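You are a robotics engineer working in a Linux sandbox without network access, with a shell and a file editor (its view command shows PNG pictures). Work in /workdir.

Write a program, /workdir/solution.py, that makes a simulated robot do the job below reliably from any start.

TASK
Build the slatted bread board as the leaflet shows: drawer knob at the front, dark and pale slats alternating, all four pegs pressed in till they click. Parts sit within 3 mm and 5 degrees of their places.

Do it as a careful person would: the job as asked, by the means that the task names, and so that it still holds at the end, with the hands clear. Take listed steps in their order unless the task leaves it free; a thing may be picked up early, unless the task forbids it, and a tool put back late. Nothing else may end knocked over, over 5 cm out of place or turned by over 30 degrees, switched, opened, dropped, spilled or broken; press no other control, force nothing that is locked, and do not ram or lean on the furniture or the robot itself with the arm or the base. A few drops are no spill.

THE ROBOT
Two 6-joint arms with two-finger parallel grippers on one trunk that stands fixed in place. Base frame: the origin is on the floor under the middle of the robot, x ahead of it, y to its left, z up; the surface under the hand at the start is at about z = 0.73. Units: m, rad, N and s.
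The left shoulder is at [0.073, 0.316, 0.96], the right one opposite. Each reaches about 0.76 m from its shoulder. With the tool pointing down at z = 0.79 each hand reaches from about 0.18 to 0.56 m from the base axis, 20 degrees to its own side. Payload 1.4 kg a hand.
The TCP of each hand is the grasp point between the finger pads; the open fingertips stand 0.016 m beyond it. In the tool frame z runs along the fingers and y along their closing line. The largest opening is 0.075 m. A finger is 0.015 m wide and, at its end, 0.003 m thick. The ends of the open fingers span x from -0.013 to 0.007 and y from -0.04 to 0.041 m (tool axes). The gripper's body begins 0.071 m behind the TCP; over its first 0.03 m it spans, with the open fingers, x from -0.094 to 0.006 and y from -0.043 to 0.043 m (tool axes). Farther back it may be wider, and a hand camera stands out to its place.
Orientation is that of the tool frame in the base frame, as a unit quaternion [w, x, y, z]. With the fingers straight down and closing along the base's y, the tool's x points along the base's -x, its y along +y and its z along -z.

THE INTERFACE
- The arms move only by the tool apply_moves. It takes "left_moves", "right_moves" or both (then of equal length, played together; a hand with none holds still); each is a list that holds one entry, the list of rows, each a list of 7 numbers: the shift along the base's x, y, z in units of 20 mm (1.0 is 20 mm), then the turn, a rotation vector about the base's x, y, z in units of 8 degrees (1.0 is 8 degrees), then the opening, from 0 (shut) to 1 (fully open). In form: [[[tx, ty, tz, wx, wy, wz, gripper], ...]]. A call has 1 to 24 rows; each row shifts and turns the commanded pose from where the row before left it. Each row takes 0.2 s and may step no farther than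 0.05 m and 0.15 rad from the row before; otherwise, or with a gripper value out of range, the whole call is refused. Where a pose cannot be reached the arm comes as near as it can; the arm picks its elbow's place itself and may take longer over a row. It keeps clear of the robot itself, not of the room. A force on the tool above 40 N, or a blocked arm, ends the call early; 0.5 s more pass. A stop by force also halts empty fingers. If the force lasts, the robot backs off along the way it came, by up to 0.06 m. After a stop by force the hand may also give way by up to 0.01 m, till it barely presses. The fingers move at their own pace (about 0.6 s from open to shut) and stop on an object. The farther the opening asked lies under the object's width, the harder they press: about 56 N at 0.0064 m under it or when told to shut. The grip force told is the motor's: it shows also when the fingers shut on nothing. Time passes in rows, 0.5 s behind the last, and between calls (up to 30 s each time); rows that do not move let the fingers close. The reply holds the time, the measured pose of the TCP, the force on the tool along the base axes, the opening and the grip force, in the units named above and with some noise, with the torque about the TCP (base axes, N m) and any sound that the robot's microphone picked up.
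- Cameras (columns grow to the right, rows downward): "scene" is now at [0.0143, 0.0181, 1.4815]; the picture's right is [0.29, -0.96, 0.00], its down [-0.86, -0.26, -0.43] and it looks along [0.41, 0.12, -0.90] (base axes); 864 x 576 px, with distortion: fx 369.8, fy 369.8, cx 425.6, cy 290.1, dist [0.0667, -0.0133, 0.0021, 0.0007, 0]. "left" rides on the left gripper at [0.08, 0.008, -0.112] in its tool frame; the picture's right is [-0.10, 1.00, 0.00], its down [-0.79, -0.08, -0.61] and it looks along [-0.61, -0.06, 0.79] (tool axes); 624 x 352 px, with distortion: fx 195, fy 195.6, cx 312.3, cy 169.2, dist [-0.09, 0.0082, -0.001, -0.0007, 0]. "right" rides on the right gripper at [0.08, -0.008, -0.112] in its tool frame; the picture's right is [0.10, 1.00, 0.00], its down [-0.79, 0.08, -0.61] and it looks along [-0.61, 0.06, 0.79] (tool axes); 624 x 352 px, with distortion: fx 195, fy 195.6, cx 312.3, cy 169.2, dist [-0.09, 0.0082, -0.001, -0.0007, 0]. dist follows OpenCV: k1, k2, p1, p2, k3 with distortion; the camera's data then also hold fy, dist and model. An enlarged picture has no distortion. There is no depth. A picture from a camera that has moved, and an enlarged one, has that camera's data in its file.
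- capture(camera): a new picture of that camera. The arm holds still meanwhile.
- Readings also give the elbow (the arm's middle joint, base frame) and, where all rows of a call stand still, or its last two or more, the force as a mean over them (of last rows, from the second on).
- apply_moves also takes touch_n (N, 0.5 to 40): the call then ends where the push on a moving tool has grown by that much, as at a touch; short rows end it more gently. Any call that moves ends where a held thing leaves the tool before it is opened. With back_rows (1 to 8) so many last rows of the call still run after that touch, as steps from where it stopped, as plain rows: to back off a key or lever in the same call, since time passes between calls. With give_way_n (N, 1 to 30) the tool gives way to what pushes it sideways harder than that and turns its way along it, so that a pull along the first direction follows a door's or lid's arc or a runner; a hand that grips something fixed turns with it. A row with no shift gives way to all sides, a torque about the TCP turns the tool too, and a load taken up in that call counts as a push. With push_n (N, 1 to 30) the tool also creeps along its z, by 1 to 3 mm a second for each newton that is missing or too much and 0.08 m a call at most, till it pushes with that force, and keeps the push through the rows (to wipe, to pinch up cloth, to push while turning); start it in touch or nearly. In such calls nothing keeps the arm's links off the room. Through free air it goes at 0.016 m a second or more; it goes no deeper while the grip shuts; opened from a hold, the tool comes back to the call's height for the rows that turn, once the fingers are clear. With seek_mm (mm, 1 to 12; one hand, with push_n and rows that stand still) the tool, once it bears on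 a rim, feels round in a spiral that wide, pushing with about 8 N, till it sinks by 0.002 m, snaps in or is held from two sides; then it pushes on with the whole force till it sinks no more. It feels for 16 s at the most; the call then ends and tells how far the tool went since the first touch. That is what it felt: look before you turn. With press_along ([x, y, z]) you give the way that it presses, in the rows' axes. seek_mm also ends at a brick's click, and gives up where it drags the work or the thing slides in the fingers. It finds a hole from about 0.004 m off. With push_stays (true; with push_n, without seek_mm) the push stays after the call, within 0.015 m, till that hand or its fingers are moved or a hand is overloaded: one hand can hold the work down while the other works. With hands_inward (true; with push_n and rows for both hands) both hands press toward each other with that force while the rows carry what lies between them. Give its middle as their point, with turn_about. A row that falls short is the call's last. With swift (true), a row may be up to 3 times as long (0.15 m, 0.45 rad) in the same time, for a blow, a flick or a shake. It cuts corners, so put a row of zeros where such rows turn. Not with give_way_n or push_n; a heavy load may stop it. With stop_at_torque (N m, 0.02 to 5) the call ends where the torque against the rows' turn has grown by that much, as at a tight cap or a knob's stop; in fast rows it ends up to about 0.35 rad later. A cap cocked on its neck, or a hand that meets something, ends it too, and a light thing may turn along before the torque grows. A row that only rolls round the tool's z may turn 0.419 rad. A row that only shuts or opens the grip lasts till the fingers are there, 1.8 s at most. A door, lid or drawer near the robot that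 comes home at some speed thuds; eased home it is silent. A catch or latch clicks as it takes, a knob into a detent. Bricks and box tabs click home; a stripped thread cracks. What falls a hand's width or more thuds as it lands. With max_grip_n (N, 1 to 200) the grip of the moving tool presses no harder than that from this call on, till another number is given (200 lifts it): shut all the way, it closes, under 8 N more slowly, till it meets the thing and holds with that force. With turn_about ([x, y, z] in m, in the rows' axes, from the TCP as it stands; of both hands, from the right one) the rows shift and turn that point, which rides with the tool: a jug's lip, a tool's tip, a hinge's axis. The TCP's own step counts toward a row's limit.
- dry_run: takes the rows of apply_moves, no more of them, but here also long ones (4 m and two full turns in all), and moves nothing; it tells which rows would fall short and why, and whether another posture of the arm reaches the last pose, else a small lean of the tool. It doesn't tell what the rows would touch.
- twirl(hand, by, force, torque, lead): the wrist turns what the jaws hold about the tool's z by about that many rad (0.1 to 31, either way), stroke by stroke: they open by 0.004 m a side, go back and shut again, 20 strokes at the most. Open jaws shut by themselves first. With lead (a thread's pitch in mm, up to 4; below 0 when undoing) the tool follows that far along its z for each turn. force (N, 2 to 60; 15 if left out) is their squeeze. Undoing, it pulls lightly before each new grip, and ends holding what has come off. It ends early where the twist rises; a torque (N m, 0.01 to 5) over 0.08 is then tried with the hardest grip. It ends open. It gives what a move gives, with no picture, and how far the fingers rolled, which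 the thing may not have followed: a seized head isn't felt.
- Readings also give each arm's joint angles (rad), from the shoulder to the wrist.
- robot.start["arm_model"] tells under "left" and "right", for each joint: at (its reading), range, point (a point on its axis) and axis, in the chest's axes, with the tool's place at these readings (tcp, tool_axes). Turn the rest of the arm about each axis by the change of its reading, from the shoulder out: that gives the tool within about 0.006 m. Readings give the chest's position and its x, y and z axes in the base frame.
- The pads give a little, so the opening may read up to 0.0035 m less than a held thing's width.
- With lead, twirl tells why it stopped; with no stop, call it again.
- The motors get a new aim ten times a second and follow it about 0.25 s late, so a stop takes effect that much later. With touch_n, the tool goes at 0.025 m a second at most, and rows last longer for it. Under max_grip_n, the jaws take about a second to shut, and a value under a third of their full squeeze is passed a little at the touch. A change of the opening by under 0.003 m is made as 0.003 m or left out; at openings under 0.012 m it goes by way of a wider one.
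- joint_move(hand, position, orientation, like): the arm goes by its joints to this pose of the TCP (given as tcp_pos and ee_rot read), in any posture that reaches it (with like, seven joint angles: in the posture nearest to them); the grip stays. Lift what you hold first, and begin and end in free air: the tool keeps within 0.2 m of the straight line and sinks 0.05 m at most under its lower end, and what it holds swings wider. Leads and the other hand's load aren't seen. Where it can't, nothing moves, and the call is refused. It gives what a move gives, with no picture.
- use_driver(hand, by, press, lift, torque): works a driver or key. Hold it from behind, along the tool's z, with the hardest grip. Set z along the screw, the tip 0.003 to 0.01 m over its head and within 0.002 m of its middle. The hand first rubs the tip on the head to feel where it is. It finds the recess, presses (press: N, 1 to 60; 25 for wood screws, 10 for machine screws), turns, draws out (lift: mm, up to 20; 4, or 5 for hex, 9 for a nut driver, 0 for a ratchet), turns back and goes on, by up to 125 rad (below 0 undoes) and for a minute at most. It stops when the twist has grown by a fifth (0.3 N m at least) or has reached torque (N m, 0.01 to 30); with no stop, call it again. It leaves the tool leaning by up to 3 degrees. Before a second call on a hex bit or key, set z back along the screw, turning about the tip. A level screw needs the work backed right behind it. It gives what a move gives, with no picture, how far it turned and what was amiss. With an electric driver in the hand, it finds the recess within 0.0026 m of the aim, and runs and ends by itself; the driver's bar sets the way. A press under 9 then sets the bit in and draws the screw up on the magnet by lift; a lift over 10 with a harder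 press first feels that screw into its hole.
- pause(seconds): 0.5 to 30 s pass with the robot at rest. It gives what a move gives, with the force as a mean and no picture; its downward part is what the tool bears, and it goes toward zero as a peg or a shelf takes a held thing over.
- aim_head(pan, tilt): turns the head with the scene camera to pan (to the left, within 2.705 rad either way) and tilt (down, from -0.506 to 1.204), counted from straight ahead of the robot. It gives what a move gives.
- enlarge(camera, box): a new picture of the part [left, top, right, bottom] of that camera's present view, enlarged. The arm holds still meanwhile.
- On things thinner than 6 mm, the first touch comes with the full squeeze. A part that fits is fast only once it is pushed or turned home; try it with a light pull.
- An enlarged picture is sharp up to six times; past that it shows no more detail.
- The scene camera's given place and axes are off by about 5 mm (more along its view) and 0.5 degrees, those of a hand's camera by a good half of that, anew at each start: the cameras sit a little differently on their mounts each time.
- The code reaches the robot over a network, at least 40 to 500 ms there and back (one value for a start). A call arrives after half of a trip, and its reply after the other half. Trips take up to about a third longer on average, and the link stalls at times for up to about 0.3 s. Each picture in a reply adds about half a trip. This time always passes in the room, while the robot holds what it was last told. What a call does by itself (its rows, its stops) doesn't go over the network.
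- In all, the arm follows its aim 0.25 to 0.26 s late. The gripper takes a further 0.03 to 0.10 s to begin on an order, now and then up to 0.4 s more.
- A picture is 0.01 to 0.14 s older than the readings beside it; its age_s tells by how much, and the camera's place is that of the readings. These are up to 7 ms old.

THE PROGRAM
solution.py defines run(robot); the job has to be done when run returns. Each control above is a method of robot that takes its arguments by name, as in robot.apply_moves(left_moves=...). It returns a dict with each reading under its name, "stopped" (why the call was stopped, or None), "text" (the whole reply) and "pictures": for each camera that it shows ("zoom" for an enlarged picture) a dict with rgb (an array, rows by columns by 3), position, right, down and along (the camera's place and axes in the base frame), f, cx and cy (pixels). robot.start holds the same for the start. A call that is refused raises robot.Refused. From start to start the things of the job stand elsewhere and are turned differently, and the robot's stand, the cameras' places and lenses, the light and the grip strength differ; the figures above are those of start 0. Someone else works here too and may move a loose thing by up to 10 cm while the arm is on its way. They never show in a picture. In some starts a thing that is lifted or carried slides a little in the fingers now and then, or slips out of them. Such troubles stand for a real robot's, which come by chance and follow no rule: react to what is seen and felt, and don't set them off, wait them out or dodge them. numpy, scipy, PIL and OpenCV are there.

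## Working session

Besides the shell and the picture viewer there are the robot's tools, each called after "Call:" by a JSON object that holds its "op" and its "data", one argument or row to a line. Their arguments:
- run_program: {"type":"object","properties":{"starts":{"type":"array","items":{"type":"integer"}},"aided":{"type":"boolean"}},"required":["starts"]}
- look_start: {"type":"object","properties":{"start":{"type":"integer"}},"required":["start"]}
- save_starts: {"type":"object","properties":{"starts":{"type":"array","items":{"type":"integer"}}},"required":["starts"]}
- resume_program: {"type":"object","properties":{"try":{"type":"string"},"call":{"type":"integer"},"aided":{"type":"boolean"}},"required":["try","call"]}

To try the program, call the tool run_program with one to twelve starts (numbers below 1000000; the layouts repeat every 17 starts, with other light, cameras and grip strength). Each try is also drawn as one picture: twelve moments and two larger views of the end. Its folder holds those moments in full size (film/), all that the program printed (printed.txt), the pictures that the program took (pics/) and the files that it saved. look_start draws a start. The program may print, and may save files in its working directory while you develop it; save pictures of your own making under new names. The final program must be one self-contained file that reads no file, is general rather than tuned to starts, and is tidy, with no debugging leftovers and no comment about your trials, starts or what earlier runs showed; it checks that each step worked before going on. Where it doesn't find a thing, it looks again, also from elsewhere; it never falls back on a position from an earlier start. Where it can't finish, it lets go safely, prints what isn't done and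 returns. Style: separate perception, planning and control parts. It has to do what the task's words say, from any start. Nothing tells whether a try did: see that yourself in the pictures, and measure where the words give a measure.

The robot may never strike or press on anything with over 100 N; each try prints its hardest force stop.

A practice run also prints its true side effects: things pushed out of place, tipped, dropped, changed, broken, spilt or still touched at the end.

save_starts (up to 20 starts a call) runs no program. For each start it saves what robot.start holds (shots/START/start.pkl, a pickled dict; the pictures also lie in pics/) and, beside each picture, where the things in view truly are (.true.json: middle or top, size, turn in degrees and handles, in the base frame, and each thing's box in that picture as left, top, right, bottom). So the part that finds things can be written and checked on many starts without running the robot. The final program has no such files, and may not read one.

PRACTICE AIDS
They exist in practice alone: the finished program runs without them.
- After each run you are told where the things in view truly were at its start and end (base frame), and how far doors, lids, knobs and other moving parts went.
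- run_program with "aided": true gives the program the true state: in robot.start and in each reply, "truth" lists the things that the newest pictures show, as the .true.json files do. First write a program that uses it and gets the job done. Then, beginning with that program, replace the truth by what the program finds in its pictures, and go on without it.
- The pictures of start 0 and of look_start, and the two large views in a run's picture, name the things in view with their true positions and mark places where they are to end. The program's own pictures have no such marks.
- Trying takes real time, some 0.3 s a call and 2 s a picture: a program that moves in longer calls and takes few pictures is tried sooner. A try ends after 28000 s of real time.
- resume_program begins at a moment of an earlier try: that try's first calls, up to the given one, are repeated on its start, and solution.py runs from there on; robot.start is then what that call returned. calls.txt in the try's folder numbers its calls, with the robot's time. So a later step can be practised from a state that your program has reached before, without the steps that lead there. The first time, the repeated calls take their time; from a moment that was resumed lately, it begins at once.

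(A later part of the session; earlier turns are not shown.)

```bash
cd /workdir && cat src/20_fit.py
```

```text
# ---------------------------------------------------------------------------
# Perception: fitting edge models to pictures
# ---------------------------------------------------------------------------

class Frame:
    """A pose that rides on a parent frame, or on the room if it has none."""

    def __init__(self, local, parent=None):
        self.local, self.parent = local.copy(), parent

    @property
    def T(self):
        return self.local if self.parent is None else self.parent.T @ self.local

    def put(self, T):
        self.local = T.copy() if self.parent is None else inverse(self.parent.T) @ T

    def ride_on(self, parent):
        T = self.T
        self.parent = parent
        self.put(T)

    def chain(self):
        return [self] + (self.parent.chain() if self.parent else [])


PROBE_GRID = np.array(list(itertools.product((0, 0.5, 1), np.linspace(0, 1, 7), (0, 1))))


class Body(Frame):
    """A thing with a shape. Only the edges of a trusted body count in a fit."""

    def __init__(self, kind, local, parent=None, shape=None, trusted=True):
        super().__init__(local, parent)
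        self.kind, self.trusted = kind, trusted
        self.shape = shape or SHAPES[kind]

    @property
    def corners(self):
        return carry(self.T, self.shape.corners)

    @property
    def probes(self):
        """A coarse grid of points through the body."""
        low, high = self.shape.bounds
        return carry(self.T, low + (high - low) * PROBE_GRID)

    @property
    def centre(self):
        return carry(self.T, np.mean(self.shape.bounds, 0))


def camera_pose(picture):
    u, _, vt = np.linalg.svd(np.c_[picture["right"], picture["down"], picture["along"]])
    return pose(picture["position"], u @ vt)


class View:
    """An undistorted picture and the frame of the camera that took it."""

    def __init__(self, picture, frame):
        self.frame, self.rgb = frame, picture["rgb"]
        self.image = cv2.GaussianBlur(self.rgb.astype(np.float32), (0, 0), 0.7)
        self.f = float(picture["f"])
        self.middle = np.array([picture["cx"], picture["cy"]], float)
        self.size = np.array(self.rgb.shape[1::-1])

    def project(self, points):
        local = carry(inverse(self.frame.T), points)
        depth = local[..., 2]
        return local[..., :2] / np.maximum(depth, 1e-3)[..., None] * self.f + self.middle, depth

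    def shows(self, points, margin=3):
        uv, depth = self.project(points)
        return (depth > 0.02) & ((uv > margin) & (uv < self.size - 1 - margin)).all(-1)

    def rays(self, uv):
        """Directions through pixels, scaled to unit depth."""
        return np.c_[(uv - self.middle) / self.f, np.ones(len(uv))] @ self.frame.T[:3, :3].T

    def sample(self, uv):
        uv = uv.astype(np.float32)
        return cv2.remap(self.image, uv[..., 0], uv[..., 1], cv2.INTER_LINEAR,
                         borderMode=cv2.BORDER_REPLICATE)


def cast(origin, rays, bodies):
    """Depth, shaded colour and body number (-1: table) that each ray meets first."""
    depth = np.where(rays[:, 2] < -1e-3, (TABLE_Z - origin[2]) / np.minimum(rays[:, 2], -1e-3), 9.0)
    colour = np.tile(np.array(COLOURS["table"], float), (len(rays), 1))
    owner = np.full(len(rays), -1)
    for number, body in enumerate(bodies):
        T = body.T
        start, local = (origin - T[:3, 3]) @ T[:3, :3], rays @ T[:3, :3]
        reciprocal = 1 / np.where(np.abs(local) < 1e-9, 1e-9, local)

        def through(low, high, among):
            a, b = (low - start) * reciprocal[among], (high - start) * reciprocal[among]
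            enter, leave = np.minimum(a, b).max(1), np.maximum(a, b).min(1)
            return among[(enter <= leave) & (leave > 0) & (enter < depth[among])]

        near = through(*body.shape.bounds, np.arange(len(rays)))
        for planes, albedo, low, high in body.shape.solids if len(near) else ():
            some = through(low, high, near)
            if not len(some):
                continue
            slope = local[some] @ planes[:, :3].T
            slope[np.abs(slope) < 1e-9] = 1e-9
            t = -(planes[:, :3] @ start + planes[:, 3]) / slope
            entries = np.where(slope < 0, t, -np.inf)
            enter, leave = entries.max(1), np.where(slope > 0, t, np.inf).min(1)
            hit = (enter <= leave) & (enter > 0) & (enter < depth[some])
            rise = planes[entries.argmax(1)[hit], :3] @ T[2, :3]
            some = some[hit]
            depth[some], owner[some] = enter[hit], number
            colour[some] = albedo * (0.62 + 0.38 * rise)[:, None]
    return depth, colour, owner


def outline_points(view, body, gap):
    """Points about gap pixels apart on all edges of a body, with tangents, in its frame."""
    shape, to_camera = body.shape, inverse(view.frame.T) @ body.T
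    eye = inverse(to_camera)[:3, 3]
    lines = list(shape.lines)
    for foot, top, radius in shape.tubes:
        axis = unit(top - foot)
        toward = (eye - foot) - axis * ((eye - foot) @ axis)
        sine = radius / max(np.linalg.norm(toward), 1e-6)
        for side in (-1, 1) if sine < 0.9 else ():
            out = unit(toward) * sine + side * np.sqrt(1 - sine ** 2) * np.cross(axis, unit(toward))
            lines.append((foot + out * radius, top + out * radius))
    points, tangents = [], []
    if lines:
        ends = np.array(lines)
        seen = carry(to_camera, ends)
        scale = view.f / np.maximum(seen[..., 2].mean(1), 0.08)
        along = ends[:, 1] - ends[:, 0]
        counts = np.clip(np.linalg.norm(along, axis=1) * scale / gap, 1, 60).astype(int)
        line = np.repeat(np.arange(len(lines)), counts)
        part = (np.concatenate([np.arange(n) for n in counts]) + 0.5) / counts[line]
        points.append(ends[line, 0] + part[:, None] * along[line])
        tangents.append(unit(along)[line])
    for centre, across, radius in shape.rings:
        size = radius * view.f / max(carry(to_camera, centre)[2], 0.05)
        if size > 2.5:
            count = int(np.clip(9 * size / gap, 8, 28))
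            a = np.arange(count) * 2 * np.pi / count
            points.append(centre + radius * np.c_[np.cos(a), np.sin(a)] @ across.T)
            tangents.append(np.c_[-np.sin(a), np.cos(a)] @ across.T)
    if not points:
        return np.zeros((0, 3)), np.zeros((0, 3))
    return np.vstack(points), np.vstack(tangents)


CONTRAST = np.array([[0.33, 0.34, 0.33], [1.1, 0.0, -1.1], [-0.8, 1.6, -0.8]])
RECESS_SHADE = 0.3


class Edges:
    """The model edges that a view should show, and how strong an edge the
    picture has at each distance up to reach pixels from them."""

    def __init__(self, view, bodies, measured, reach, gap):
        self.view, self.reach, self.bodies = view, reach, bodies
        local, heading, world, ahead, owner = [], [], [], [], []
        for body in measured:
            points, tangents = outline_points(view, body, gap)
            local.append(points)
            heading.append(tangents)
            world.append(carry(body.T, points))
            ahead.append(carry(body.T, points + 1e-4 * tangents))
            owner.append(np.full(len(points), bodies.index(body)))
        local, heading, world, ahead, owner = map(np.concatenate, (local, heading, world, ahead, owner))
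        uv, depth = view.project(world)
        along = view.project(ahead)[0] - uv
        steep = np.linalg.norm(along, axis=1) < 0.25e-4 * view.f / np.maximum(depth, 1e-3)
        keep = view.shows(world) & ~steep
        local, heading, owner, uv, depth = (x[keep] for x in (local, heading, owner, uv, depth))
        normal = unit(along[keep]) @ np.array([[0.0, 1.0], [-1.0, 0.0]])

        sides = np.vstack([uv + k * normal for k in (-2.2, -0.5, 0.5, 2.2)])
        met, colour, met_owner = cast(view.frame.T[:3, 3], view.rays(sides), bodies)
        met, met_owner = met.reshape(4, -1), met_owner.reshape(4, -1)
        shade = np.log(colour + 12).reshape(4, -1, 3) @ CONTRAST.T
        built = np.array([b.kind != "mat" for b in bodies] + [False])[met_owner]
        shade[..., 0] -= RECESS_SHADE * (built & (met > depth + 5 * MM))
        step, wide_step = shade[2] - shade[1], shade[3] - shade[0]
        slack = 0.7 * MM + 3 * depth / view.f
        on_it = ((met_owner[1:3] == owner) & (np.abs(met[1:3] - depth) < 3 * slack)).any(0)
        hiding = np.array([b.kind == "robot" for b in bodies] + [False])[met_owner].any(0)
        keep = (on_it & (met[1:3].min(0) > depth - 3 * slack) & ~hiding
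                & (np.linalg.norm(step, axis=1) > 0.1)
                & (np.linalg.norm(wide_step - step, axis=1) < 0.6 * np.linalg.norm(step, axis=1)))
        self.local, self.heading, self.owner = local[keep], heading[keep], owner[keep]
        self.uv, self.normal, self.depth = uv[keep], normal[keep], depth[keep]
        self.noise = np.hypot(0.5, 0.2 * MM * view.f / self.depth)
        self.strength = self._profiles(step[keep])

    def _profiles(self, step):
        if not len(step):
            return np.zeros((0, 2 * self.reach + 1))
        distances = np.arange(-self.reach - 3, self.reach + 4)
        rgb = self.view.sample(self.uv[:, None] + distances[:, None] * self.normal[:, None])
        change = np.gradient(rgb, axis=1) / (gaussian_filter1d(rgb, 4, axis=1) + 12) @ CONTRAST.T
        wanted = unit(step * (0.7, 1, 1))
        agreeing = np.einsum("ntc,nc->nt", change, wanted)
        purity = agreeing / (np.linalg.norm(change, axis=2) + 1e-6)
        size = np.minimum(np.linalg.norm(step, axis=1), 0.8)[:, None]
        strength = np.maximum(agreeing, 0) * np.clip(purity / 0.6, 0, 1) / (0.2 * size)
        return strength[:, 3:-3]

    def peaks(self, count=4):
        """Distances and weights of the strongest edges across each model point."""
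        s = self.strength
        before, here, after = s[:, :-2], s[:, 1:-1], s[:, 2:]
        height = np.where((here > before) & (here >= after) & (here > 0.15), here, 0)
        best = np.argsort(-height, axis=1)[:, :count]
        before, here, after, height = (np.take_along_axis(x, best, 1)
                                       for x in (before, here, after, height))
        fine = 0.5 * (after - before) / np.maximum(2 * here - before - after, 1e-6)
        return best + 1 - self.reach + np.clip(fine, -0.5, 0.5), np.tanh(1.5 * height)

    def linearise(self, frames):
        """How far the points have moved across their edges, and the derivative by the frames."""
        poses = np.array([b.T for b in self.bodies])[self.owner]
        world = np.einsum("nij,nj->ni", poses[:, :3, :3], self.local) + poses[:, :3, 3]
        uv, depth = self.view.project(world)
        moved = ((uv - self.uv) * self.normal).sum(1)
        slope = np.c_[self.normal * self.view.f, -((uv - self.view.middle) * self.normal).sum(1)]
        slope = (slope / np.maximum(depth, 0.02)[:, None]) @ self.view.frame.T[:3, :3].T
        jacobian = np.zeros((len(world), 6 * len(frames)))
        for k, frame in enumerate(frames):
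            sign = np.array([frame in b.chain() for b in self.bodies], float)[self.owner]
            sign -= frame in self.view.frame.chain()
            some = np.flatnonzero(sign)
            T, pull = frame.T, slope[some] * sign[some, None]
            jacobian[some, 6 * k:6 * k + 3] = pull @ T[:3, :3]
            jacobian[some, 6 * k + 3:6 * k + 6] = np.cross(world[some] - T[:3, 3], pull) @ T[:3, :3]
        return moved, jacobian


class Fit:
    """Moves the free frames till the bodies' edges lie on those of the pictures.

    free maps each frame to the spread of its present pose, which is its prior.
    """

    def __init__(self, views, bodies, free, measured=None):
        self.views, self.bodies, self.frames = views, list(bodies), list(free)
        self.measured = list(measured or [b for b in bodies if b.trusted])
        self.priors = [f.local.copy() for f in self.frames]
        self.sigma = np.concatenate([free[f] for f in self.frames] or [[]])
        self.covariance = np.diag(self.sigma ** 2)
        self.edges = []

    def measure(self, reach, gap):
        """reach is the search distance in metres at the depth of the measured bodies."""
        self.edges = []
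        for view in self.views:
            shown = [b for b in self.measured if view.shows(b.probes).any()]
            if shown:
                depth = max(np.median([view.project(b.centre)[1] for b in shown]), 0.1)
                pixels = int(np.clip(reach * view.f / depth, 5, 70))
                self.edges.append(Edges(view, self.bodies, shown, pixels, gap))

    def apply(self, change):
        for frame, six in zip(self.frames, change.reshape(-1, 6)):
            frame.local = frame.local @ nudge(six)

    def strayed(self):
        return np.concatenate([offset(p, f.local) for p, f in zip(self.priors, self.frames)])

    def undo(self):
        for frame, prior in zip(self.frames, self.priors):
            frame.local = prior.copy()

    def search(self, reach, tries=1500):
        """Tries poses drawn from the priors, narrowing down on the best."""
        self.measure(reach, 16)
        random = np.random.default_rng(0)
        jacobians = [e.linearise(self.frames)[1].astype(np.float32) for e in self.edges]
        start = self.strayed()
        draws = random.normal(size=(tries, len(self.sigma))) * self.sigma - start
        draws[0] = 0
        for blur in (0.12, 0.07, 0.04, 0.02):
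            score = -0.5 * (((draws + start) / self.sigma) ** 2).sum(1)
            for e, jacobian in zip(self.edges, jacobians):
                width = max(blur * e.reach, 1.0)
                soft = gaussian_filter1d(np.tanh(1.5 * e.strength), width, axis=1, mode="constant")
                soft = np.pad(np.tanh(soft * (0.6 + 0.8 * width)), ((0, 0), (1, 1)))
                at = np.rint(jacobian @ draws.T.astype(np.float32)).astype(int) + e.reach + 1
                score += np.take_along_axis(soft, np.clip(at, 0, 2 * e.reach + 2), 1).sum(0)
            best = draws[np.argsort(-score)[:tries // 40]]
            parents = best[random.integers(len(best), size=(3, tries))]
            draws = (parents[0] + 0.5 * (parents[1] - parents[2])
                     + random.normal(size=draws.shape) * self.sigma * blur)
            draws[:len(best)] = best
        self.apply(best[0])
        return self

    def refine(self, *reaches):
        for reach in reaches:
            self.measure(reach, 7 if reach < 2 * MM else 12)
            peaks = [e.peaks() for e in self.edges]
            for narrowing in (0.6, 0.45, 0.3, 0.2, 0.12, 0.08):
                normal = np.diag(self.sigma ** -2.0)
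                pull = -self.strayed() / self.sigma ** 2
                for e, (distance, weight) in zip(self.edges, peaks):
                    moved, jacobian = e.linearise(self.frames)
                    width = np.maximum(narrowing * e.reach, 1.6 * e.noise)[:, None]
                    miss = distance - moved[:, None]
                    like = weight * np.exp(-0.5 * (miss / width) ** 2)
                    total = like.sum(1)
                    miss = (like * miss).sum(1) / np.maximum(total, 1e-9)
                    weighted = jacobian.T * (total / (total + 0.25) / (2.5 * e.noise) ** 2)
                    normal += weighted @ jacobian
                    pull += weighted @ miss
                self.covariance = np.linalg.inv(normal)
                self.apply(self.covariance @ pull)
        return self

    def support(self, chosen=lambda edges: edges.owner >= 0):
        """The share of the visible edge points that the pictures bear out, and their count."""
        good = count = 0
        for e in self.edges:
            distance, weight = e.peaks()
            miss = np.abs(distance - e.linearise([])[0][:, None])
            found = ((miss < 2.2 * e.noise[:, None]) & (weight > 0.3)).any(1)[chosen(e)]
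            good, count = good + found.sum(), count + len(found)
        return good / max(count, 1), count

    def quality(self, part):
        """The support for one part; a bar's ends have to be right as well as its sides."""
        share, count = self.support()
        if part.kind not in ("base", "peg"):
            axis = 0 if part.kind == "drawer" else 1
            end = part.shape.bounds[1][axis] - 20 * MM
            ends, seen = self.support(
                lambda e: (np.abs(e.local[:, axis]) > end) & (np.abs(e.heading[:, axis]) < 0.7))
            share = min(share, ends + 0.15) if seen > 2 else share
        return share if count >= 10 else 0.0
```

```bash
cd /workdir && cat src/25_find.py src/27_table.py
```

```text
# ---------------------------------------------------------------------------
# Perception: finding the parts in the scene camera's pictures
# ---------------------------------------------------------------------------

def hues(rgb):
    """Log brightness, red against blue, and green against both."""
    log = np.log(np.asarray(rgb, np.float32) + 8)
    r, g, b = log[..., 0], log[..., 1], log[..., 2]
    return np.stack([(r + g + b) / 3, r - b, g - (r + b) / 2], -1)


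def ramp(x, low, high):
    return np.clip((x - low) / (high - low), 0, 1)


def likeness(colour, hue):
    """How like a material each pixel is; hue is taken relative to the mats' hue."""
    light, red, green = np.moveaxis(hue, -1, 0)
    plain = ramp(np.abs(green - 0.03), 0.17, 0.09)
    return {
        "mat": lambda: ramp(red, 0.25, 0.12) * ramp(light, -0.9, -0.55) * plain,
        "wood": lambda: ramp(red, 0.7, 0.88) * ramp(light, -0.9, -0.3) * plain,
        "pale": lambda: ramp(np.abs(red - 0.42), 0.22, 0.1) * ramp(light, 0.05, 0.45) * plain,
        "dark": lambda: (ramp(red, 0.28, 0.42) * ramp(light, -0.05, -0.25)
                         * ramp(np.abs(green + 0.1), 0.15, 0.07)),
        "green": lambda: ramp(green, 0.12, 0.2),
        "red": lambda: ramp(green, -0.2, -0.3) * ramp(red, 0.7, 0.95),
    }[colour]()


class PlanView:
    """Pictures of one camera, laid flat onto level planes over the table."""

    CELL = 2 * MM

    def __init__(self, views, low, high):
        self.views, self.low = views, np.array(low, float)
        self.eye = views[0].frame.T[:3, 3]
        xs, ys = (np.arange(a, b, self.CELL) for a, b in zip(low, high))
        self.xy = np.stack(np.meshgrid(xs, ys, indexing="ij"), -1)
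        hue = self.hue(TABLE_Z)
        lit = hue[hue[..., 0] > 4.3]
        self.mat_hue = np.median(lit[lit[:, 1] < np.percentile(lit[:, 1], 3) + 0.1], axis=0)

    def hue(self, z):
        points = np.dstack([self.xy, np.full(self.xy.shape[:2], z)])
        rgb = np.zeros(points.shape, np.float32)
        for view in self.views:
            rgb = np.where(view.shows(points, 0)[..., None], view.sample(view.project(points)[0]), rgb)
        return hues(rgb)

    def map(self, colour, z, known):
        """Likeness to a colour on the plane at z, without what the known bodies explain."""
        mask = np.zeros(self.xy.shape[:2], np.uint8)
        for body in known:
            for corners in body.shape.pieces:
                rays = carry(body.T, corners) - self.eye
                flat = self.eye[:2] + rays[:, :2] * (z - self.eye[2]) / np.minimum(rays[:, 2:], -0.05)
                cells = np.rint((flat - self.low) / self.CELL).astype(np.int32)[:, ::-1]
                cv2.fillConvexPoly(mask, cv2.convexHull(cells.copy()), 1)
        free = cv2.dilate(mask, np.ones((3, 3))) == 0
        return (likeness(colour, self.hue(z) - self.mat_hue) * free).astype(np.float32)

    def matches(self, picture, inside, size, yaws, count):
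        """The best places (x, y, yaw) of a figure; inside(x, y, margin) draws it in mm."""
        steps = np.arange(-size, size + 1, self.CELL / MM)
        x, y = np.meshgrid(steps, steps, indexing="ij")
        best, best_yaw = np.full(picture.shape, -1.0), np.zeros(picture.shape)
        for yaw in yaws:
            u, v = x * np.cos(yaw) + y * np.sin(yaw), y * np.cos(yaw) - x * np.sin(yaw)
            core, rim = inside(u, v, 0), inside(u, v, 9) & ~inside(u, v, 2)
            kernel = (core / core.sum() - 0.8 * rim / rim.sum()).astype(np.float32)
            score = cv2.filter2D(picture, -1, kernel, borderType=cv2.BORDER_CONSTANT)
            best_yaw[score > best] = yaw
            best = np.maximum(best, score)
        found = []
        for _ in range(count):
            cell = np.unravel_index(best.argmax(), best.shape)
            if best[cell] < 0.15:
                break
            middle, yaw = self.xy[cell], best_yaw[cell]
            found.append((*middle, yaw))
            dx, dy = np.moveaxis((self.xy - middle) / MM, -1, 0)
            best[inside(dx * np.cos(yaw) + dy * np.sin(yaw),
                        dy * np.cos(yaw) - dx * np.sin(yaw), 3)] = -1
        return found


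def rectangle(half_x, half_y, middle_y=0):
    return lambda x, y, m: (np.abs(x) <= half_x + m) & (np.abs(y - middle_y) <= half_y + m)


def disc(radius):
    return lambda x, y, m: np.hypot(x, y) <= radius + m


def peg_figure(x, y, margin):
    """A lying peg, seen about its middle, with the head toward +y."""
    return rectangle(4, 31)(x, y, margin) | rectangle(8, 6, 25)(x, y, margin)


def lying_peg(x, y, z, yaw):
    """The pose of a peg that lies on its head's rim and its tip, given its middle."""
    return (flat_pose(x, y, z + 6.3 * MM, yaw) @ turn(x=-85.3 * DEG)
            @ pose((0, 0, -PEG_LENGTH / 2 * MM)))


Figure = namedtuple("Figure", "colour inside middle height yaws quarters")
ANY_YAW = range(0, 180, 3)
FIGURES = {
    "mat": Figure("mat", rectangle(165, 160), 0, MAT_HEIGHT, range(-30, 31, 3), (0,)),
    "base": Figure("wood", rectangle(100, 110), 0, BASE_TOP, ANY_YAW, (0, 1, 2, 3)),
    "drawer": Figure("green", rectangle(74, 103), -11, 16, ANY_YAW, (0, 2)),
    "rail": Figure("wood", rectangle(12, 110), 0, 28, ANY_YAW, (0, 2)),
    "back": Figure("wood", rectangle(8, 75), 0, 26, ANY_YAW, (0,)),
    "keeper": Figure("dark", rectangle(12, 110), 0, 7, ANY_YAW, (0,)),
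    "dark": Figure("dark", rectangle(6, 94), 0, 9, ANY_YAW, (0,)),
    "pale": Figure("pale", rectangle(6, 94), 0, 12, ANY_YAW, (0,)),
    "full holder": Figure("red", disc(9), 0, 54, (0,), (0,)),
    "holder": Figure("pale", disc(10), 0, 28, (0,), (0,)),
    "peg": Figure("red", peg_figure, 0, 6, range(0, 360, 10), (0, 2)),
}
KIT = {"base": 1, "drawer": 1, "rail": 2, "back": 1, "keeper": 2, "dark": 4, "pale": 3, "peg": 4}
TIPPED = {"rail": (0, 90, -90), "back": (0, 90)}
RACKED, RACK_Z = ("keeper", "dark", "pale"), TABLE_Z + 16 * MM


def on_rack(body):
    return body.kind in RACKED and abs(body.T[2, 3] - RACK_Z) < 2 * MM


def leeway(body, shift, angle):
    """The spread of a body's pose if it may only slide and turn on what it rests on."""
    if body.kind == "peg" and abs(body.T[2, 2]) < 0.5:
        return spread((shift, 0.2, shift), (0.3, 3 * angle, 0.01))
    if body.kind in ("peg", "holder", "full holder"):
        angle = 0.01
    upward = np.abs(body.T[2, :3]) > 0.7
    return spread(np.where(upward, 0.05, shift), np.where(upward, angle, 0.02))


def footprint_has(body, xy, margin=0.0):
    low, high = body.shape.bounds
    local = (np.asarray(xy)[..., :2] - body.T[:2, 3]) @ body.T[:2, :2]
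    return ((local > low[:2] - margin) & (local < high[:2] + margin)).all(-1)


def ground_z(bodies, xy):
    """The height of the table, mat or base at a place."""
    tops = [b.corners[:8, 2].max() for b in bodies
            if b.kind in ("mat", "base") and footprint_has(b, xy)]
    return max(tops + [TABLE_Z])


def heights(bodies, xy):
    """The height of the highest thing at each of some places."""
    above = np.r_[xy.mean(0), TABLE_Z + 50]
    rays = np.c_[xy, np.full(len(xy), TABLE_Z)] - above
    return above[2] + cast(above, rays, bodies)[0] * rays[:, 2]


def resting(bodies, kind, x, y, yaw, roll=0.0):
    """The pose in which a part, rolled about its length, comes to lie on what is there."""
    corners = carry(turn(y=roll), SHAPES[kind].corners)
    low, high = corners.min(0), corners.max(0)
    across, along = np.meshgrid(np.linspace(-0.45, 0.45, 3) * (high - low)[0],
                                np.linspace(-0.49, 0.49, 61) * (high - low)[1])
    xy = np.c_[across.ravel(), along.ravel()] @ rotation(UP * yaw)[:2, :2].T + (x, y)
    under = heights(bodies, xy).reshape(along.shape).max(1)
    slopes = np.linspace(-0.4, 0.4, 161)
    levels = (under - slopes[:, None] * along[:, 0]).max(1)
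    k = np.argmin(levels + 1e-3 * np.abs(slopes))
    return (flat_pose(x, y, levels[k], yaw) @ turn(x=np.arctan(slopes[k]))
            @ pose((-(low[0] + high[0]) / 2, -(low[1] + high[1]) / 2, -low[2])) @ turn(y=roll))


class Finder:
    """Proposes poses from colour and keeps those that the edges bear out."""

    def __init__(self, plan, bodies, racks=()):
        self.plan, self.bodies, self.racks = plan, bodies, list(racks)

    def find(self, kind, count, least=0.55):
        """Adds up to count more bodies of a kind; gives the new ones."""
        if count <= 0:
            return []
        figure = FIGURES[kind]
        explained = [b for b in self.bodies if b.kind not in ("mat", "robot")
                     and (b.kind != "base" or figure.colour == "wood")]
        plane = TABLE_Z + (figure.height + (0 if kind in ("mat", "base") else MAT_HEIGHT)) * MM
        picture = self.plan.map(figure.colour, plane, explained)
        size = int(np.linalg.norm(np.ptp(SHAPES[kind].corners, axis=0)) / MM / 4) * 2 + 14
        yaws, found = np.array(figure.yaws) * DEG, []
        for x, y, yaw in self.plan.matches(picture, figure.inside, size, yaws, 2 * count + 3):
            found += self.try_poses(kind, self.guesses(kind, plane, x, y, yaw), least)
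            if len(found) == count:
                break
        return found

    def find_near(self, lost, least=0.6):
        """Looks round the place where a part was last known to be."""
        kind, (x, y, _), yaw = lost.kind, lost.centre, yaw_of(lost.T)
        if kind == "peg":
            return []
        under = self.bodies + self.racks
        for step in (0, 1):
            poses = []
            for across, along, swing in itertools.product(range(-step, step + 1), repeat=3):
                xy = (x, y) + rotation(UP * yaw)[:2, :2] @ (across * 16 * MM, along * 16 * MM)
                poses += [resting(under, kind, *xy, yaw + swing * 8 * DEG, roll * DEG)
                          for roll in TIPPED.get(kind, (0,))]
            found = self.try_poses(kind, poses + [lost.T], least + 0.12 * (1 - step))
            if found:
                return found
        return []

    def try_poses(self, kind, poses, least):
        """Adds a body at the pose that is borne out best, if that is good enough."""
        trials = [Body(kind, T) for T in poses]
        shares = [self.settle(body) for body in trials]
        best = np.argmax([s + 0.1 * on_rack(b) for s, b in zip(shares, trials)])
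        body, share = trials[best], shares[best]
        if 0.3 < share < 0.8 and kind in KIT and kind != "base":
            share = self.try_tilted(body, share)
        if share < least or self.clashes(body):
            return []
        self.bodies.append(body)
        return [body]

    def guesses(self, kind, plane, x, y, yaw):
        figure, eye = FIGURES[kind], self.plan.eye
        levels = [TABLE_Z if kind in ("mat", "base") else ground_z(self.bodies, (x, y))]
        if kind in RACKED and abs(levels[0] - TABLE_Z - MAT_HEIGHT * MM) < MM:
            levels.append(RACK_Z)
        for z, quarter in itertools.product(levels, figure.quarters):
            xy = eye[:2] + ((x, y) - eye[:2]) * (z + figure.height * MM - eye[2]) / (plane - eye[2])
            heading = yaw + quarter * np.pi / 2
            yield (lying_peg(*xy, z, heading) if kind == "peg"
                   else flat_pose(*xy, z, heading) @ pose((0, -figure.middle * MM, 0)))
        if self.racks and kind in KIT and kind not in ("base", "peg"):
            for quarter, roll in itertools.product(figure.quarters, TIPPED.get(kind, (0,))):
                xy = x, y
                for _ in range(3):
                    T = resting(self.bodies + self.racks, kind, *xy, yaw + quarter * np.pi / 2, roll * DEG)
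                    z = T[2, 3] + figure.height * MM
                    xy = eye[:2] + ((x, y) - eye[:2]) * (z - eye[2]) / (plane - eye[2])
                yield T

    def fit(self, body, freedom):
        return Fit(self.plan.views, self.bodies + [body], {body: freedom}, [body])

    def settle(self, body):
        """Fits a body from a rough pose; gives the share of its edges that is borne out."""
        fit = self.fit(body, leeway(body, 5, 2)).search(14 * MM, 600)
        share, count = fit.refine(5 * MM, 3 * MM, 1.9 * MM).support()
        return share if count > 15 else 0.0

    def try_tilted(self, body, share):
        """A part may rest with one end on something."""
        fit = self.fit(body, spread(4, (2.5, 2.5, 0.01) if body.kind == "peg" else (2.5, 1.5, 2)))
        tilted = fit.refine(6 * MM, 4 * MM, 3 * MM, 1.9 * MM).support()[0]
        if tilted < share + 0.12:
            fit.undo()
            return share
        return tilted

    def clashes(self, body):
        """Whether a body's axis runs inside another one, so that it is a double."""
        low, high = body.shape.bounds
        along = np.eye(3)[np.argmax(high - low)] * (high - low).max()
        axis = carry(body.T, (low + high) / 2 + np.linspace(-0.4, 0.4, 9)[:, None] * along)
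        for other in self.bodies:
            if other.kind not in ("mat", "base", "robot", "drawer") or other.kind == body.kind:
                local, (a, b) = carry(inverse(other.T), axis), other.shape.bounds
                if ((local > a) & (local < b)).all(1).sum() > 4:
                    return True
        return False

    def count(self, kind):
        return sum(b.kind == kind for b in self.bodies)

    def find_kit(self):
        """Looks for every part that isn't known."""
        for kind in list(KIT)[1:-1]:
            self.find(kind, KIT[kind] - self.count(kind))
        if self.count("peg") < KIT["peg"]:
            self.bodies[:] = [b for b in self.bodies if b.kind != "holder" or self.has_peg(b)]
            for full in self.find("full holder", KIT["peg"] - self.count("peg"), 0.6):
                self.bodies.remove(full)
                self.bodies += [Body("holder", full.T), Body("peg", full.T)]
            self.find("holder", KIT["peg"] - self.count("holder"))
            self.find("peg", KIT["peg"] - self.count("peg"))

    def has_peg(self, holder):
        return any(b.kind == "peg" and np.linalg.norm(b.T[:3, 3] - holder.T[:3, 3]) < 5 * MM
                   for b in self.bodies)


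class Table:
    """What is known to be on the table."""

    CELL = 4 * MM

    def __init__(self):
        self.bodies, self.racks, self.lost, self.base = [], [], [], None
        self.area = np.array([0.12, -0.75]), np.array([0.8, 0.8])
        self.fence = np.array([-1.0, -0.45, TABLE_Z]), np.array([0.7, 1.0, 2.0])

    def of_kind(self, *kinds):
        return [b for b in self.bodies if b.kind in kinds]

    def loose(self, *kinds):
        return [b for b in self.of_kind(*kinds) if b.parent is None]

    def board(self):
        return [b for b in self.bodies if self.base in b.chain()]

    def obstacles(self):
        return self.bodies + self.racks

    def bound(self):
        """Keeps the work over the mats: a wall or the leaflet may stand beyond them."""
        corners = np.vstack([mat.corners for mat in self.of_kind("mat")])
        low, high = corners.min(0), corners.max(0)
        self.area = low[:2] - (0.08, 0.1), high[:2] + (0.08, 0.1)
        self.fence = (np.array([-1.0, min(low[1] - 0.09, -0.42), TABLE_Z]),
                      np.array([high[0] + 0.1, max(high[1] + 0.15, 0.6), 2.0]))

    def add_racks(self):
        """Slats and keeper strips lie across two bars each."""
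        for kinds in (("dark", "pale"), ("keeper",)):
            parts = [b for b in self.of_kind(*kinds) if on_rack(b)]
            if not parts:
                continue
            heading = np.median([(yaw_of(b.T) + np.pi / 2) % np.pi - np.pi / 2 for b in parts])
            across, along = (np.array([b.T[:2, 3] for b in parts]) @ rotation(UP * heading)[:2, :2]).T
            shape = Shape()
            for y in np.median(along) / MM + np.array([-60, 60]):
                shape.box((across.min() / MM - 24, across.max() / MM + 24), (y - 5, y + 5), (-8, 0), "pale")
            self.racks.append(Body("rack", flat_pose(0, 0, RACK_Z, heading), shape=shape))

    def cells(self, xy):
        low, high = self.area
        return tuple(np.moveaxis(np.rint((np.clip(xy, low, high) - low) / self.CELL).astype(int), -1, 0))

    def floor_plan(self, part):
        """The height of what a part could be put on, and where something else is in the way."""
        size = np.array(self.cells(self.area[1])) + 1
        levels, blocked = np.full(size, TABLE_Z, np.float32), np.ones(size, np.uint8)

        def draw(picture, points, value):
            outline = np.array(self.cells(points[:, :2]), np.int32).T[:, ::-1].copy()
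            cv2.fillConvexPoly(picture, cv2.convexHull(outline), float(value))

        mats = np.vstack([mat.corners for mat in self.of_kind("mat")])
        for shift in (-0.02, 0.0):
            draw(blocked, mats + (shift, 0, 0), 0)
        for body in self.obstacles():
            for k, piece in enumerate(body.shape.pieces if body is not part else ()):
                points = carry(body.T, piece)
                if body.kind in ("mat", "base") and k == 0:
                    draw(levels, points, points[:, 2].max())
                elif np.ptp(piece[:, 2]) > 1.2 * MM:
                    draw(blocked, points, 1)
        return levels, blocked > 0
```

```bash
cd /workdir && cat src/30_arm.py src/40_plan.py
```

```text
# ---------------------------------------------------------------------------
# The arms: kinematics, and what the readings miss
# ---------------------------------------------------------------------------

class Kinematics:
    """An arm of swing, three pitch joints, side tilt and roll, in its own joint angles."""

    JOINTS = (0, 1, 3, 4, 5, 6)

    def __init__(self, model, chest):
        points = carry(chest, model["point"])[list(self.JOINTS)]
        axes = (np.array(model["axis"]) @ chest[:3, :3].T)[list(self.JOINTS)]
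        tool = chest @ pose(model["tcp"], np.array(model["tool_axes"]).T)
        wrist = points[5] + axes[5] * ((points[4] - points[5]) @ axes[5])
        self.foot = np.r_[points[0, :2], points[1, 2]]
        self.links = np.linalg.norm(np.diff([self.foot, *points[1:4], wrist], axis=0), axis=1)
        self.wrist = carry(inverse(tool), wrist)
        q = self.joints(tool)
        own_axes = [UP] + [rotation(UP * q[0])[:, 1]] * 3
        own_axes += [rotation(UP * q[0]) @ rotation((0, q[1:4].sum(), 0))[:, 0], tool[:3, 2]]
        sign = np.sign((axes * own_axes).sum(1))
        travel = (np.array(model["range"]) - np.array(model["at"])[:, None])[list(self.JOINTS)]
        self.low, self.high = np.sort(q[:, None] + sign[:, None] * travel, axis=1).T

    def forward(self, q):
        T = pose(self.foot) @ turn(z=q[0]) @ pose((self.links[0], 0, 0))
        for angle, length in zip(q[1:4], self.links[1:]):
            T = T @ turn(y=angle) @ pose((0, 0, length))
        return T @ turn(x=q[4]) @ turn(z=q[5]) @ pose(-self.wrist)

    def joints(self, T):
        """Joint angles for any number of tool poses; out of reach, the elbow's is negative."""
        R = T[..., :3, :3]
        x, y, z = np.moveaxis(R @ self.wrist + T[..., :3, 3] - self.foot, -1, 0)
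        swing = np.arctan2(y, x)
        c, s = np.cos(swing)[..., None], np.sin(swing)[..., None]
        out, side = c * R[..., 0, :] + s * R[..., 1, :], c * R[..., 1, :] - s * R[..., 0, :]
        pitch = np.arctan2(out[..., 2], R[..., 2, 2]) % (2 * np.pi)
        shoulder, upper, fore, hand = self.links
        r, z = np.hypot(x, y) - shoulder - hand * np.sin(pitch), z - hand * np.cos(pitch)
        cosine = (r * r + z * z - upper ** 2 - fore ** 2) / (2 * upper * fore)
        elbow = np.arccos(np.clip(cosine, -1, 1))
        lean = np.arctan2(r, z) - np.arctan2(fore * np.sin(elbow), upper + fore * np.cos(elbow))
        return np.stack([swing, lean, elbow - np.maximum(cosine - 1, 0), pitch - lean - elbow,
                         -np.arcsin(np.clip(side[..., 2], -1, 1)),
                         np.arctan2(side[..., 0], side[..., 1])], -1)


class Calibration:
    """A Kalman filter for the joints' offsets and the arm's place in the room.

    It turns the pose that the motors read into the true one and back.
    """

    PIVOT = pose((0.38, 0.0, 0.8))
    DRIFT = np.r_[np.full(6, 0.06 * DEG), spread(0.9, 0.12)]

    def __init__(self, kinematics):
        self.kinematics, self.state = kinematics, np.zeros(12)
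        self.covariance = np.diag(np.r_[np.array([1, 1.2, 1, 3, 1.3, 3]) * DEG, spread(14, 0.6)] ** 2)
        usual = pose(kinematics.foot * (1, 0.5, 0) + (0.3, 0, 0.82)) @ turn(y=np.pi)
        self.update(usual, usual, np.diag(spread(6, 100) ** 2))

    def stand(self, state):
        return self.PIVOT @ nudge(state[6:]) @ inverse(self.PIVOT)

    def true(self, reading, state=None):
        state = self.state if state is None else state
        q = self.kinematics.joints(reading)
        rest = inverse(self.kinematics.forward(q)) @ reading
        return self.stand(state) @ self.kinematics.forward(q + state[:6]) @ rest

    def reading(self, true):
        T = inverse(self.stand(self.state)) @ true
        q = self.kinematics.joints(T)
        return self.kinematics.forward(q - self.state[:6]) @ inverse(self.kinematics.forward(q)) @ T

    def room(self, true):
        """How far, in rad, true poses are from a joint stop, or a stretched or folded arm."""
        kinematics = self.kinematics
        q = kinematics.joints(inverse(self.stand(self.state)) @ true) - self.state[:6]
        to_stops = np.minimum(q - kinematics.low, kinematics.high - q).min(-1)
        to_stretched, to_folded = 0.3 * (q[..., 2] - 0.3), 2.74 - q[..., 2] - 0.25 * np.maximum(q[..., 3], 0)
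        return np.minimum(to_stops, np.minimum(to_stretched, to_folded))

    def slope(self, reading):
        T = self.true(reading)
        return np.array([offset(T, self.true(reading, self.state + 1e-3 * e)) / 1e-3
                         for e in np.eye(12)]).T

    def doubt(self, reading):
        H = self.slope(reading)
        return np.sqrt(np.diag(H @ self.covariance @ H.T))

    def drift(self, before, after):
        """The model holds less well the farther the arm has gone."""
        way = offset(before, after)
        amount = min(np.linalg.norm(way[:3]) / 0.2 + np.linalg.norm(way[3:]) / 1.0 + 0.05, 2.0)
        self.covariance = self.covariance + np.diag(self.DRIFT ** 2) * amount

    def update(self, reading, seen, covariance):
        H = self.slope(reading)
        gain = self.covariance @ H.T @ np.linalg.inv(H @ self.covariance @ H.T + covariance)
        self.state = self.state + gain @ offset(self.true(reading), seen)
        self.covariance = self.covariance - gain @ H @ self.covariance


# ---------------------------------------------------------------------------
# Planning: grasps, resting places and routes
# ---------------------------------------------------------------------------

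# site: a frame on the part at the fingertips' level, with y along what is gripped;
# shifts: where along it to grip, toward the hand's camera (best first, then the range)
Grip = namedtuple("Grip", "width site shifts pitches openings rolls")
BAR_PITCHES = range(-30, 36, 5)
SLAT_GRIP = Grip(12, pose((0, 0, 2 * MM)), (25, -20, 50), BAR_PITCHES, (26, 19), (0, 8, 15, 22))
GRIPS = {
    "rail": Grip(24, pose((0, 0, 13 * MM)), (35, -15, 70), BAR_PITCHES, (44, 33), (0, 8)),
    "back": Grip(16, pose((0, 0, 16 * MM)), (5, -25, 45), BAR_PITCHES, (34, 25), (0, 8, 15, 22)),
    "drawer": Grip(6, flat_pose(0, -112.75 * MM, 19.5 * MM, np.pi / 2), (30, -55, 55), BAR_PITCHES,
                   (22, 14), (0, 8)),
    "dark": SLAT_GRIP,
    "pale": SLAT_GRIP,
    "keeper": Grip(24, pose((0, 0, 2 * MM)), (35, -15, 70), BAR_PITCHES, (38, 31), (0, 8, 14, 20)),
    "peg": Grip(16, pose((0, 0, 56 * MM)), None, range(-90, 96, 5), (30, 23), (0,)),
}
ONTO = pose(R=np.array([[0.0, 1, 0], [1, 0, 0], [0, 0, -1]]))
TIP = 16 * MM
FINGERTIP = np.array([0.6, 0, 15.5]) * MM
HOVER = 45 * MM


def grasps_of(kind):
    """Tool poses in a part's frame, and what each costs in sight and hold."""
    grip, poses, costs = GRIPS[kind], [], []
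    for pitch in grip.pitches:
        tilted = ONTO @ turn(y=-pitch * DEG)
        if kind == "peg":
            depth = (2.7 if 25 <= abs(pitch) < 65 else 4.5) * MM
            for spin in range(0, 360, 20):
                poses.append(grip.site @ turn(z=spin * DEG) @ tilted @ pose((0, 0, depth - TIP)))
                costs.append(abs(pitch - 15) / 20)
            continue
        best, first, last = grip.shifts
        for shift, spin in itertools.product(range(first, last + 1, 10), (0, np.pi)):
            tips = (0, shift * MM, 6 * MM * abs(np.sin(pitch * DEG)))
            poses.append(grip.site @ turn(z=spin) @ pose(tips) @ tilted @ pose((0, 0, -TIP)))
            costs.append(abs(pitch) / 15 + ((shift - best) / 25) ** 2)
    return np.array(poses), np.array(costs)


GRASPS = {kind: grasps_of(kind) for kind in GRIPS}
SKINS = {kind: SHAPES[kind].skin(7 * MM) for kind in GRIPS}
FINGER_SKIN = np.vstack([(lambda p: p[p[:, 2] > -15 * MM])(FINGERS[1].skin(3 * MM)),
                         (lambda p: p[p[:, 2] <= -15 * MM])(FINGERS[1].skin(9 * MM))])
BODY_SKIN = np.vstack([PALM.skin(16 * MM), CAMERA_ARM.skin(12 * MM)])


def gripper_points(opening):
    """Points on the gripper, and the room that each wants around it."""
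    finger = FINGER_SKIN + (0, opening / 2, 0)
    points = np.vstack([finger, finger * (1, -1, 1), BODY_SKIN])
    return points, np.clip(0.9 * MM + 0.06 * (TIP - points[:, 2]), 0, 7 * MM)


class Planner:
    """Chooses how to take parts and where to put them, clear of all that is on the table."""

    def __init__(self, hands, table):
        self.hands, self.table = hands, table

    def gap(self, points, wanted, without=()):
        """By how much points in the room miss everything, beyond the room they want."""
        wanted = np.broadcast_to(wanted, len(points))
        low, high = self.table.fence
        gap = (np.minimum(points - low, high - points).min(1) - wanted).min()
        near = points[:, 2] - wanted < TABLE_Z + 0.11
        points, wanted = points[near], wanted[near]
        for body in self.table.obstacles() if len(points) else ():
            if body in without:
                continue
            local, (a, b) = carry(inverse(body.T), points), body.shape.bounds
            some = np.maximum(a - local, local - b).max(1) - wanted < gap
            if some.any():
                blocks, local = body.shape.blocks, local[some, None]
                outside = np.maximum(blocks[:, 0] - local, local - blocks[:, 1]).max(2).min(1)
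                gap = min(gap, (outside - wanted[some]).min())
        return gap

    def clear(self, T, opening, without=()):
        points, wanted = gripper_points(opening)
        return self.gap(carry(T, points), wanted, without) > 0

    @staticmethod
    def strain(hand, T):
        """The cost of working at tool poses; infinite out of reach."""
        room = hand.model.room(T)
        above = hand.model.room(pose(UP * 0.6 * HOVER) @ T)
        cost = (np.maximum(0.22 - room, 0) / 0.1) ** 2
        return np.where((room > 0.025) & (above > 0), cost, np.inf)

    @staticmethod
    def rolled(part, grasp, roll):
        """The tool's pose for a grasp, leant about the part's length; the part then follows."""
        site = GRIPS[part.kind].site @ pose((0, 0, 4 * MM))
        return part.T @ site @ turn(y=roll * DEG) @ inverse(site) @ grasp

    def picks(self, hand, part):
        """For each grasp of a part where it lies: the cost, and the roll that it needs."""
        grasps, costs = GRASPS[part.kind]
        rolls = np.array([sign * r for r in GRIPS[part.kind].rolls for sign in (1, -1)][1:])
        cost = np.array([self.strain(hand, self.rolled(part, grasps, r)) + abs(r) / 3.5 for r in rolls])
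        if part.kind == "peg":
            cost[:, np.abs((part.T @ grasps)[:, 2, 1]) > 0.12] = np.inf
        return cost.min(0) + costs, rolls[cost.argmin(0)]

    def opening_for(self, part, T):
        """The widest opening with which the fingers fit round a part, or None."""
        without = [part] if part.kind == "peg" else []
        return next((o * MM for o in GRIPS[part.kind].openings if self.clear(T, o * MM, without)), None)

    def can_leave(self, part, goal, grasp):
        """Whether the fingers fit, and can open, with a part at a goal."""
        before = part.local
        part.put(goal)
        fits = self.clear(goal @ grasp, (GRIPS[part.kind].width + 6) * MM,
                          [part] if part.kind == "peg" else [])
        part.local = before
        return fits

    def direct(self, part, goals):
        """The cheapest way of taking a part to one of the goals in one grasp."""
        grasps, best = GRASPS[part.kind][0], None
        for hand in self.hands:
            pick, rolls = self.picks(hand, part)
            total = pick + self.strain(hand, goals[:, None] @ grasps)
            for _ in range(300):
                g, n = np.unravel_index(total.argmin(), total.shape)
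                if total[g, n] >= (best.cost if best else np.inf):
                    break
                if self.opening_for(part, self.rolled(part, grasps[n], rolls[n])) is None:
                    total[:, n] = np.inf
                elif not self.can_leave(part, goals[g], grasps[n]):
                    total[g, n] = np.inf
                else:
                    best = Move(total[g, n], hand, part, grasps[n], rolls[n], None)
        return best

    def rests(self, part):
        """Poses in which a part can be put down on something level and free."""
        low, high = self.table.area
        xs, ys = np.arange(low[0], high[0], 20 * MM), np.arange(low[1], high[1], 20 * MM)
        a, b = part.shape.bounds
        if part.kind == "peg":
            lying, a, b = lying_peg(0, 0, 0, 0), (-8 * MM, -31 * MM), (8 * MM, 31 * MM)
        else:
            lying = pose((-(a[0] + b[0]) / 2, -(a[1] + b[1]) / 2, 0))
            a, b = -(b - a) / 2, (b - a) / 2
        levels, blocked = self.table.floor_plan(part)
        outline = np.array([(x, y) for x in np.linspace(a[0] - 8 * MM, b[0] + 8 * MM, 5)
                            for y in np.linspace(a[1] - 8 * MM, b[1] + 8 * MM, 25)])
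        middles, poses = np.array(list(itertools.product(xs, ys))), []
        for yaw in np.arange(0, 360, 15) * DEG:
            cells = self.table.cells(middles[:, None] + outline @ rotation(UP * yaw)[:2, :2].T)
            under, middle = levels[cells], levels[self.table.cells(middles)]
            level = np.abs(under - middle[:, None]) < MM
            bearing = level.reshape(len(middles), 5, 25)[:, :, 5:-5].all((1, 2))
            good = bearing & (level | (under < middle[:, None])).all(1) & ~blocked[cells].any(1)
            poses += [flat_pose(*xy, z, yaw) @ lying for xy, z in zip(middles[good], middle[good])]
        return np.array(poses).reshape(-1, 4, 4)

    def by_way_of(self, part, goals, rests, held_by=None):
        """The first of two moves that take a part to a goal with a new grasp in between."""
        grasps, costs = GRASPS[part.kind]
        if not len(rests):
            return None
        rests = rests[np.random.default_rng(0).permutation(len(rests))[:400000 // len(grasps)]]
        way = np.linalg.norm(rests[:, :2, 3] - goals[0, :2, 3], axis=1) / 0.3
        upright = np.abs((rests[:, None] @ grasps)[..., 2, 1]) < 0.12
        firsts, seconds = [], []
        for hand in self.hands:
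            resting = np.where(upright, self.strain(hand, rests[:, None] @ grasps), np.inf)
            ending = self.strain(hand, goals[:, None] @ grasps)
            seconds.append((hand, resting, ending.min(0) + costs, ending.argmin(0)))
            if held_by is None:
                firsts.append((hand, grasps, resting, *self.picks(hand, part)))
            elif hand is held_by:
                grasp = inverse(part.local)[None]
                firsts.append((hand, grasp, self.strain(hand, rests[:, None] @ grasp), np.zeros(1), [0]))
        for _ in range(400):
            there = np.array([resting + pick for _, _, resting, pick, _ in firsts])
            on = np.array([resting + ending for _, resting, ending, _ in seconds])
            total = there.min((0, 2)) + on.min((0, 2)) + way
            k = total.argmin()
            if not np.isfinite(total[k]):
                return None
            i, n = np.unravel_index(there[:, k].argmin(), there[:, k].shape)
            j, m = np.unravel_index(on[:, k].argmin(), on[:, k].shape)
            hand, holds, resting, pick, rolls = firsts[i]
            _, regrasping, ending, goal = seconds[j]
            if not held_by and self.opening_for(part, self.rolled(part, holds[n], rolls[n])) is None:
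                pick[n] = np.inf
            elif not self.can_leave(part, goals[goal[m]], grasps[m]):
                ending[m] = np.inf
            elif not self.can_leave(part, rests[k], holds[n]):
                resting[k, n] = np.inf
            elif not self.can_leave(part, rests[k], grasps[m]):
                regrasping[k, m] = np.inf
            else:
                return Move(total[k] + REGRASP_COST, hand, part, holds[n], rolls[n], rests[k])
        return None

    def move_for(self, parts, goals):
        """The next move that brings one of the parts toward one of the goals, or None."""
        moves = [m for m in (self.direct(part, goals) for part in parts) if m]
        if min([m.cost for m in moves] + [np.inf]) > REGRASP_COST + 3:
            moves += [m for m in (self.by_way_of(p, goals, self.rests(p)) for p in parts[:2]) if m]
        return min(moves, key=lambda move: move.cost, default=None)

    def goal_for(self, hand, part, goals):
        """The goal that suits the way in which a part now lies in the hand, or None."""
        grasp = inverse(part.local)
        costs = self.strain(hand, goals @ grasp) + 0.1 * np.array(
            [np.linalg.norm(offset(part.T, goal)[3:]) for goal in goals])
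        return next((k for k in np.argsort(costs) if np.isfinite(costs[k])
                     and self.can_leave(part, goals[k], grasp)), None)

    def press_for(self, peg):
        """The hand and the tool's pose, as upright as can be, for shut fingertips on a peg's head."""
        head, options = carry(peg.T, (0, 0, PEG_LENGTH * MM)), []
        for hand, lean, yaw in itertools.product(self.hands, range(0, 31, 3), range(0, 360, 20)):
            sideways = unit(np.cross(head - hand.model.kinematics.foot, UP))
            T = pose(head) @ turn(*sideways * lean * DEG) @ turn(z=yaw * DEG) @ ONTO @ pose(-FINGERTIP)
            options.append((self.strain(hand, T) + lean / 2 + 1.5 * hand.parked, hand, T))
        for cost, hand, T in sorted(options, key=lambda option: option[0]):
            if np.isfinite(cost) and self.clear(T, 0.0, [peg]):
                return hand, T
        raise Setback("no hand can press the peg")

    def route(self, hand, goal):
        """Legs of tool poses from where the hand is to a goal: up, across as low as is safe, down."""
        start, (points, _) = hand.frame.T, gripper_points(hand.opening)
        if hand.load:
            points = np.vstack([points[::3], carry(hand.load.local, SKINS[hand.load.kind])])
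        swing = yaw_of(goal @ inverse(start))
        floor = min(carry(T, points)[:, 2].min() for T in (start, goal))
        fallback = None
        for height in floor + np.arange(0, 0.16, 0.015):
            for winding in sorted(swing + np.array([0, 2, -2]) * np.pi, key=abs)[:2]:
                across = [self.eased(hand, T, points, height) for T in self.sweep(hand, start, goal, winding)]
                room = hand.model.room(np.array(across)).min()
                if room < -0.02:
                    continue
                gap = min(self.gap(carry(T, points), 14 * MM, [hand.load]) for T in across)
                legs = [[start, across[0]], across, [across[-1], goal]]
                if gap > 0:
                    return legs
                if gap > -10 * MM and (fallback is None or gap > fallback[0]):
                    fallback = gap, legs
        if fallback is None:
            raise Setback("no clear way for the %s hand" % hand.side)
        return fallback[1]

    @staticmethod
    def sweep(hand, start, goal, winding):
        """Poses with the wrist on a straight line and the tool turning about the vertical."""
        wrist = hand.model.kinematics.wrist
        a, b = carry(start, wrist), carry(goal, wrist)
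        rest = rotvec(inverse(turn(z=winding) @ start) @ goal)
        count = int(np.linalg.norm(b - a) / 0.02 + (abs(winding) + np.linalg.norm(rest)) / 0.12) + 2
        return [pose(a + t * (b - a), turn(z=t * winding) @ start @ turn(*t * rest)) @ pose(-wrist)
                for t in np.linspace(0, 1, count)]

    @staticmethod
    def eased(hand, T, points, height):
        """A pose raised till all points are above a height, and leant outward if the arm needs it."""
        sideways = unit(np.cross(T[:3, 3] - hand.model.kinematics.foot, UP))
        for lean in np.arange(0, 31, 2) * DEG:
            leant = pose(T[:3, 3], turn(*sideways * lean) @ T)
            leant[2, 3] += max(height - carry(leant, points)[:, 2].min(), 0)
            if hand.model.room(leant) > 0.01:
                break
        return leant


# rest is where the part is to be put down for a new grasp, or None
Move = namedtuple("Move", "cost hand part grasp roll rest")
REGRASP_COST = 6.0
```

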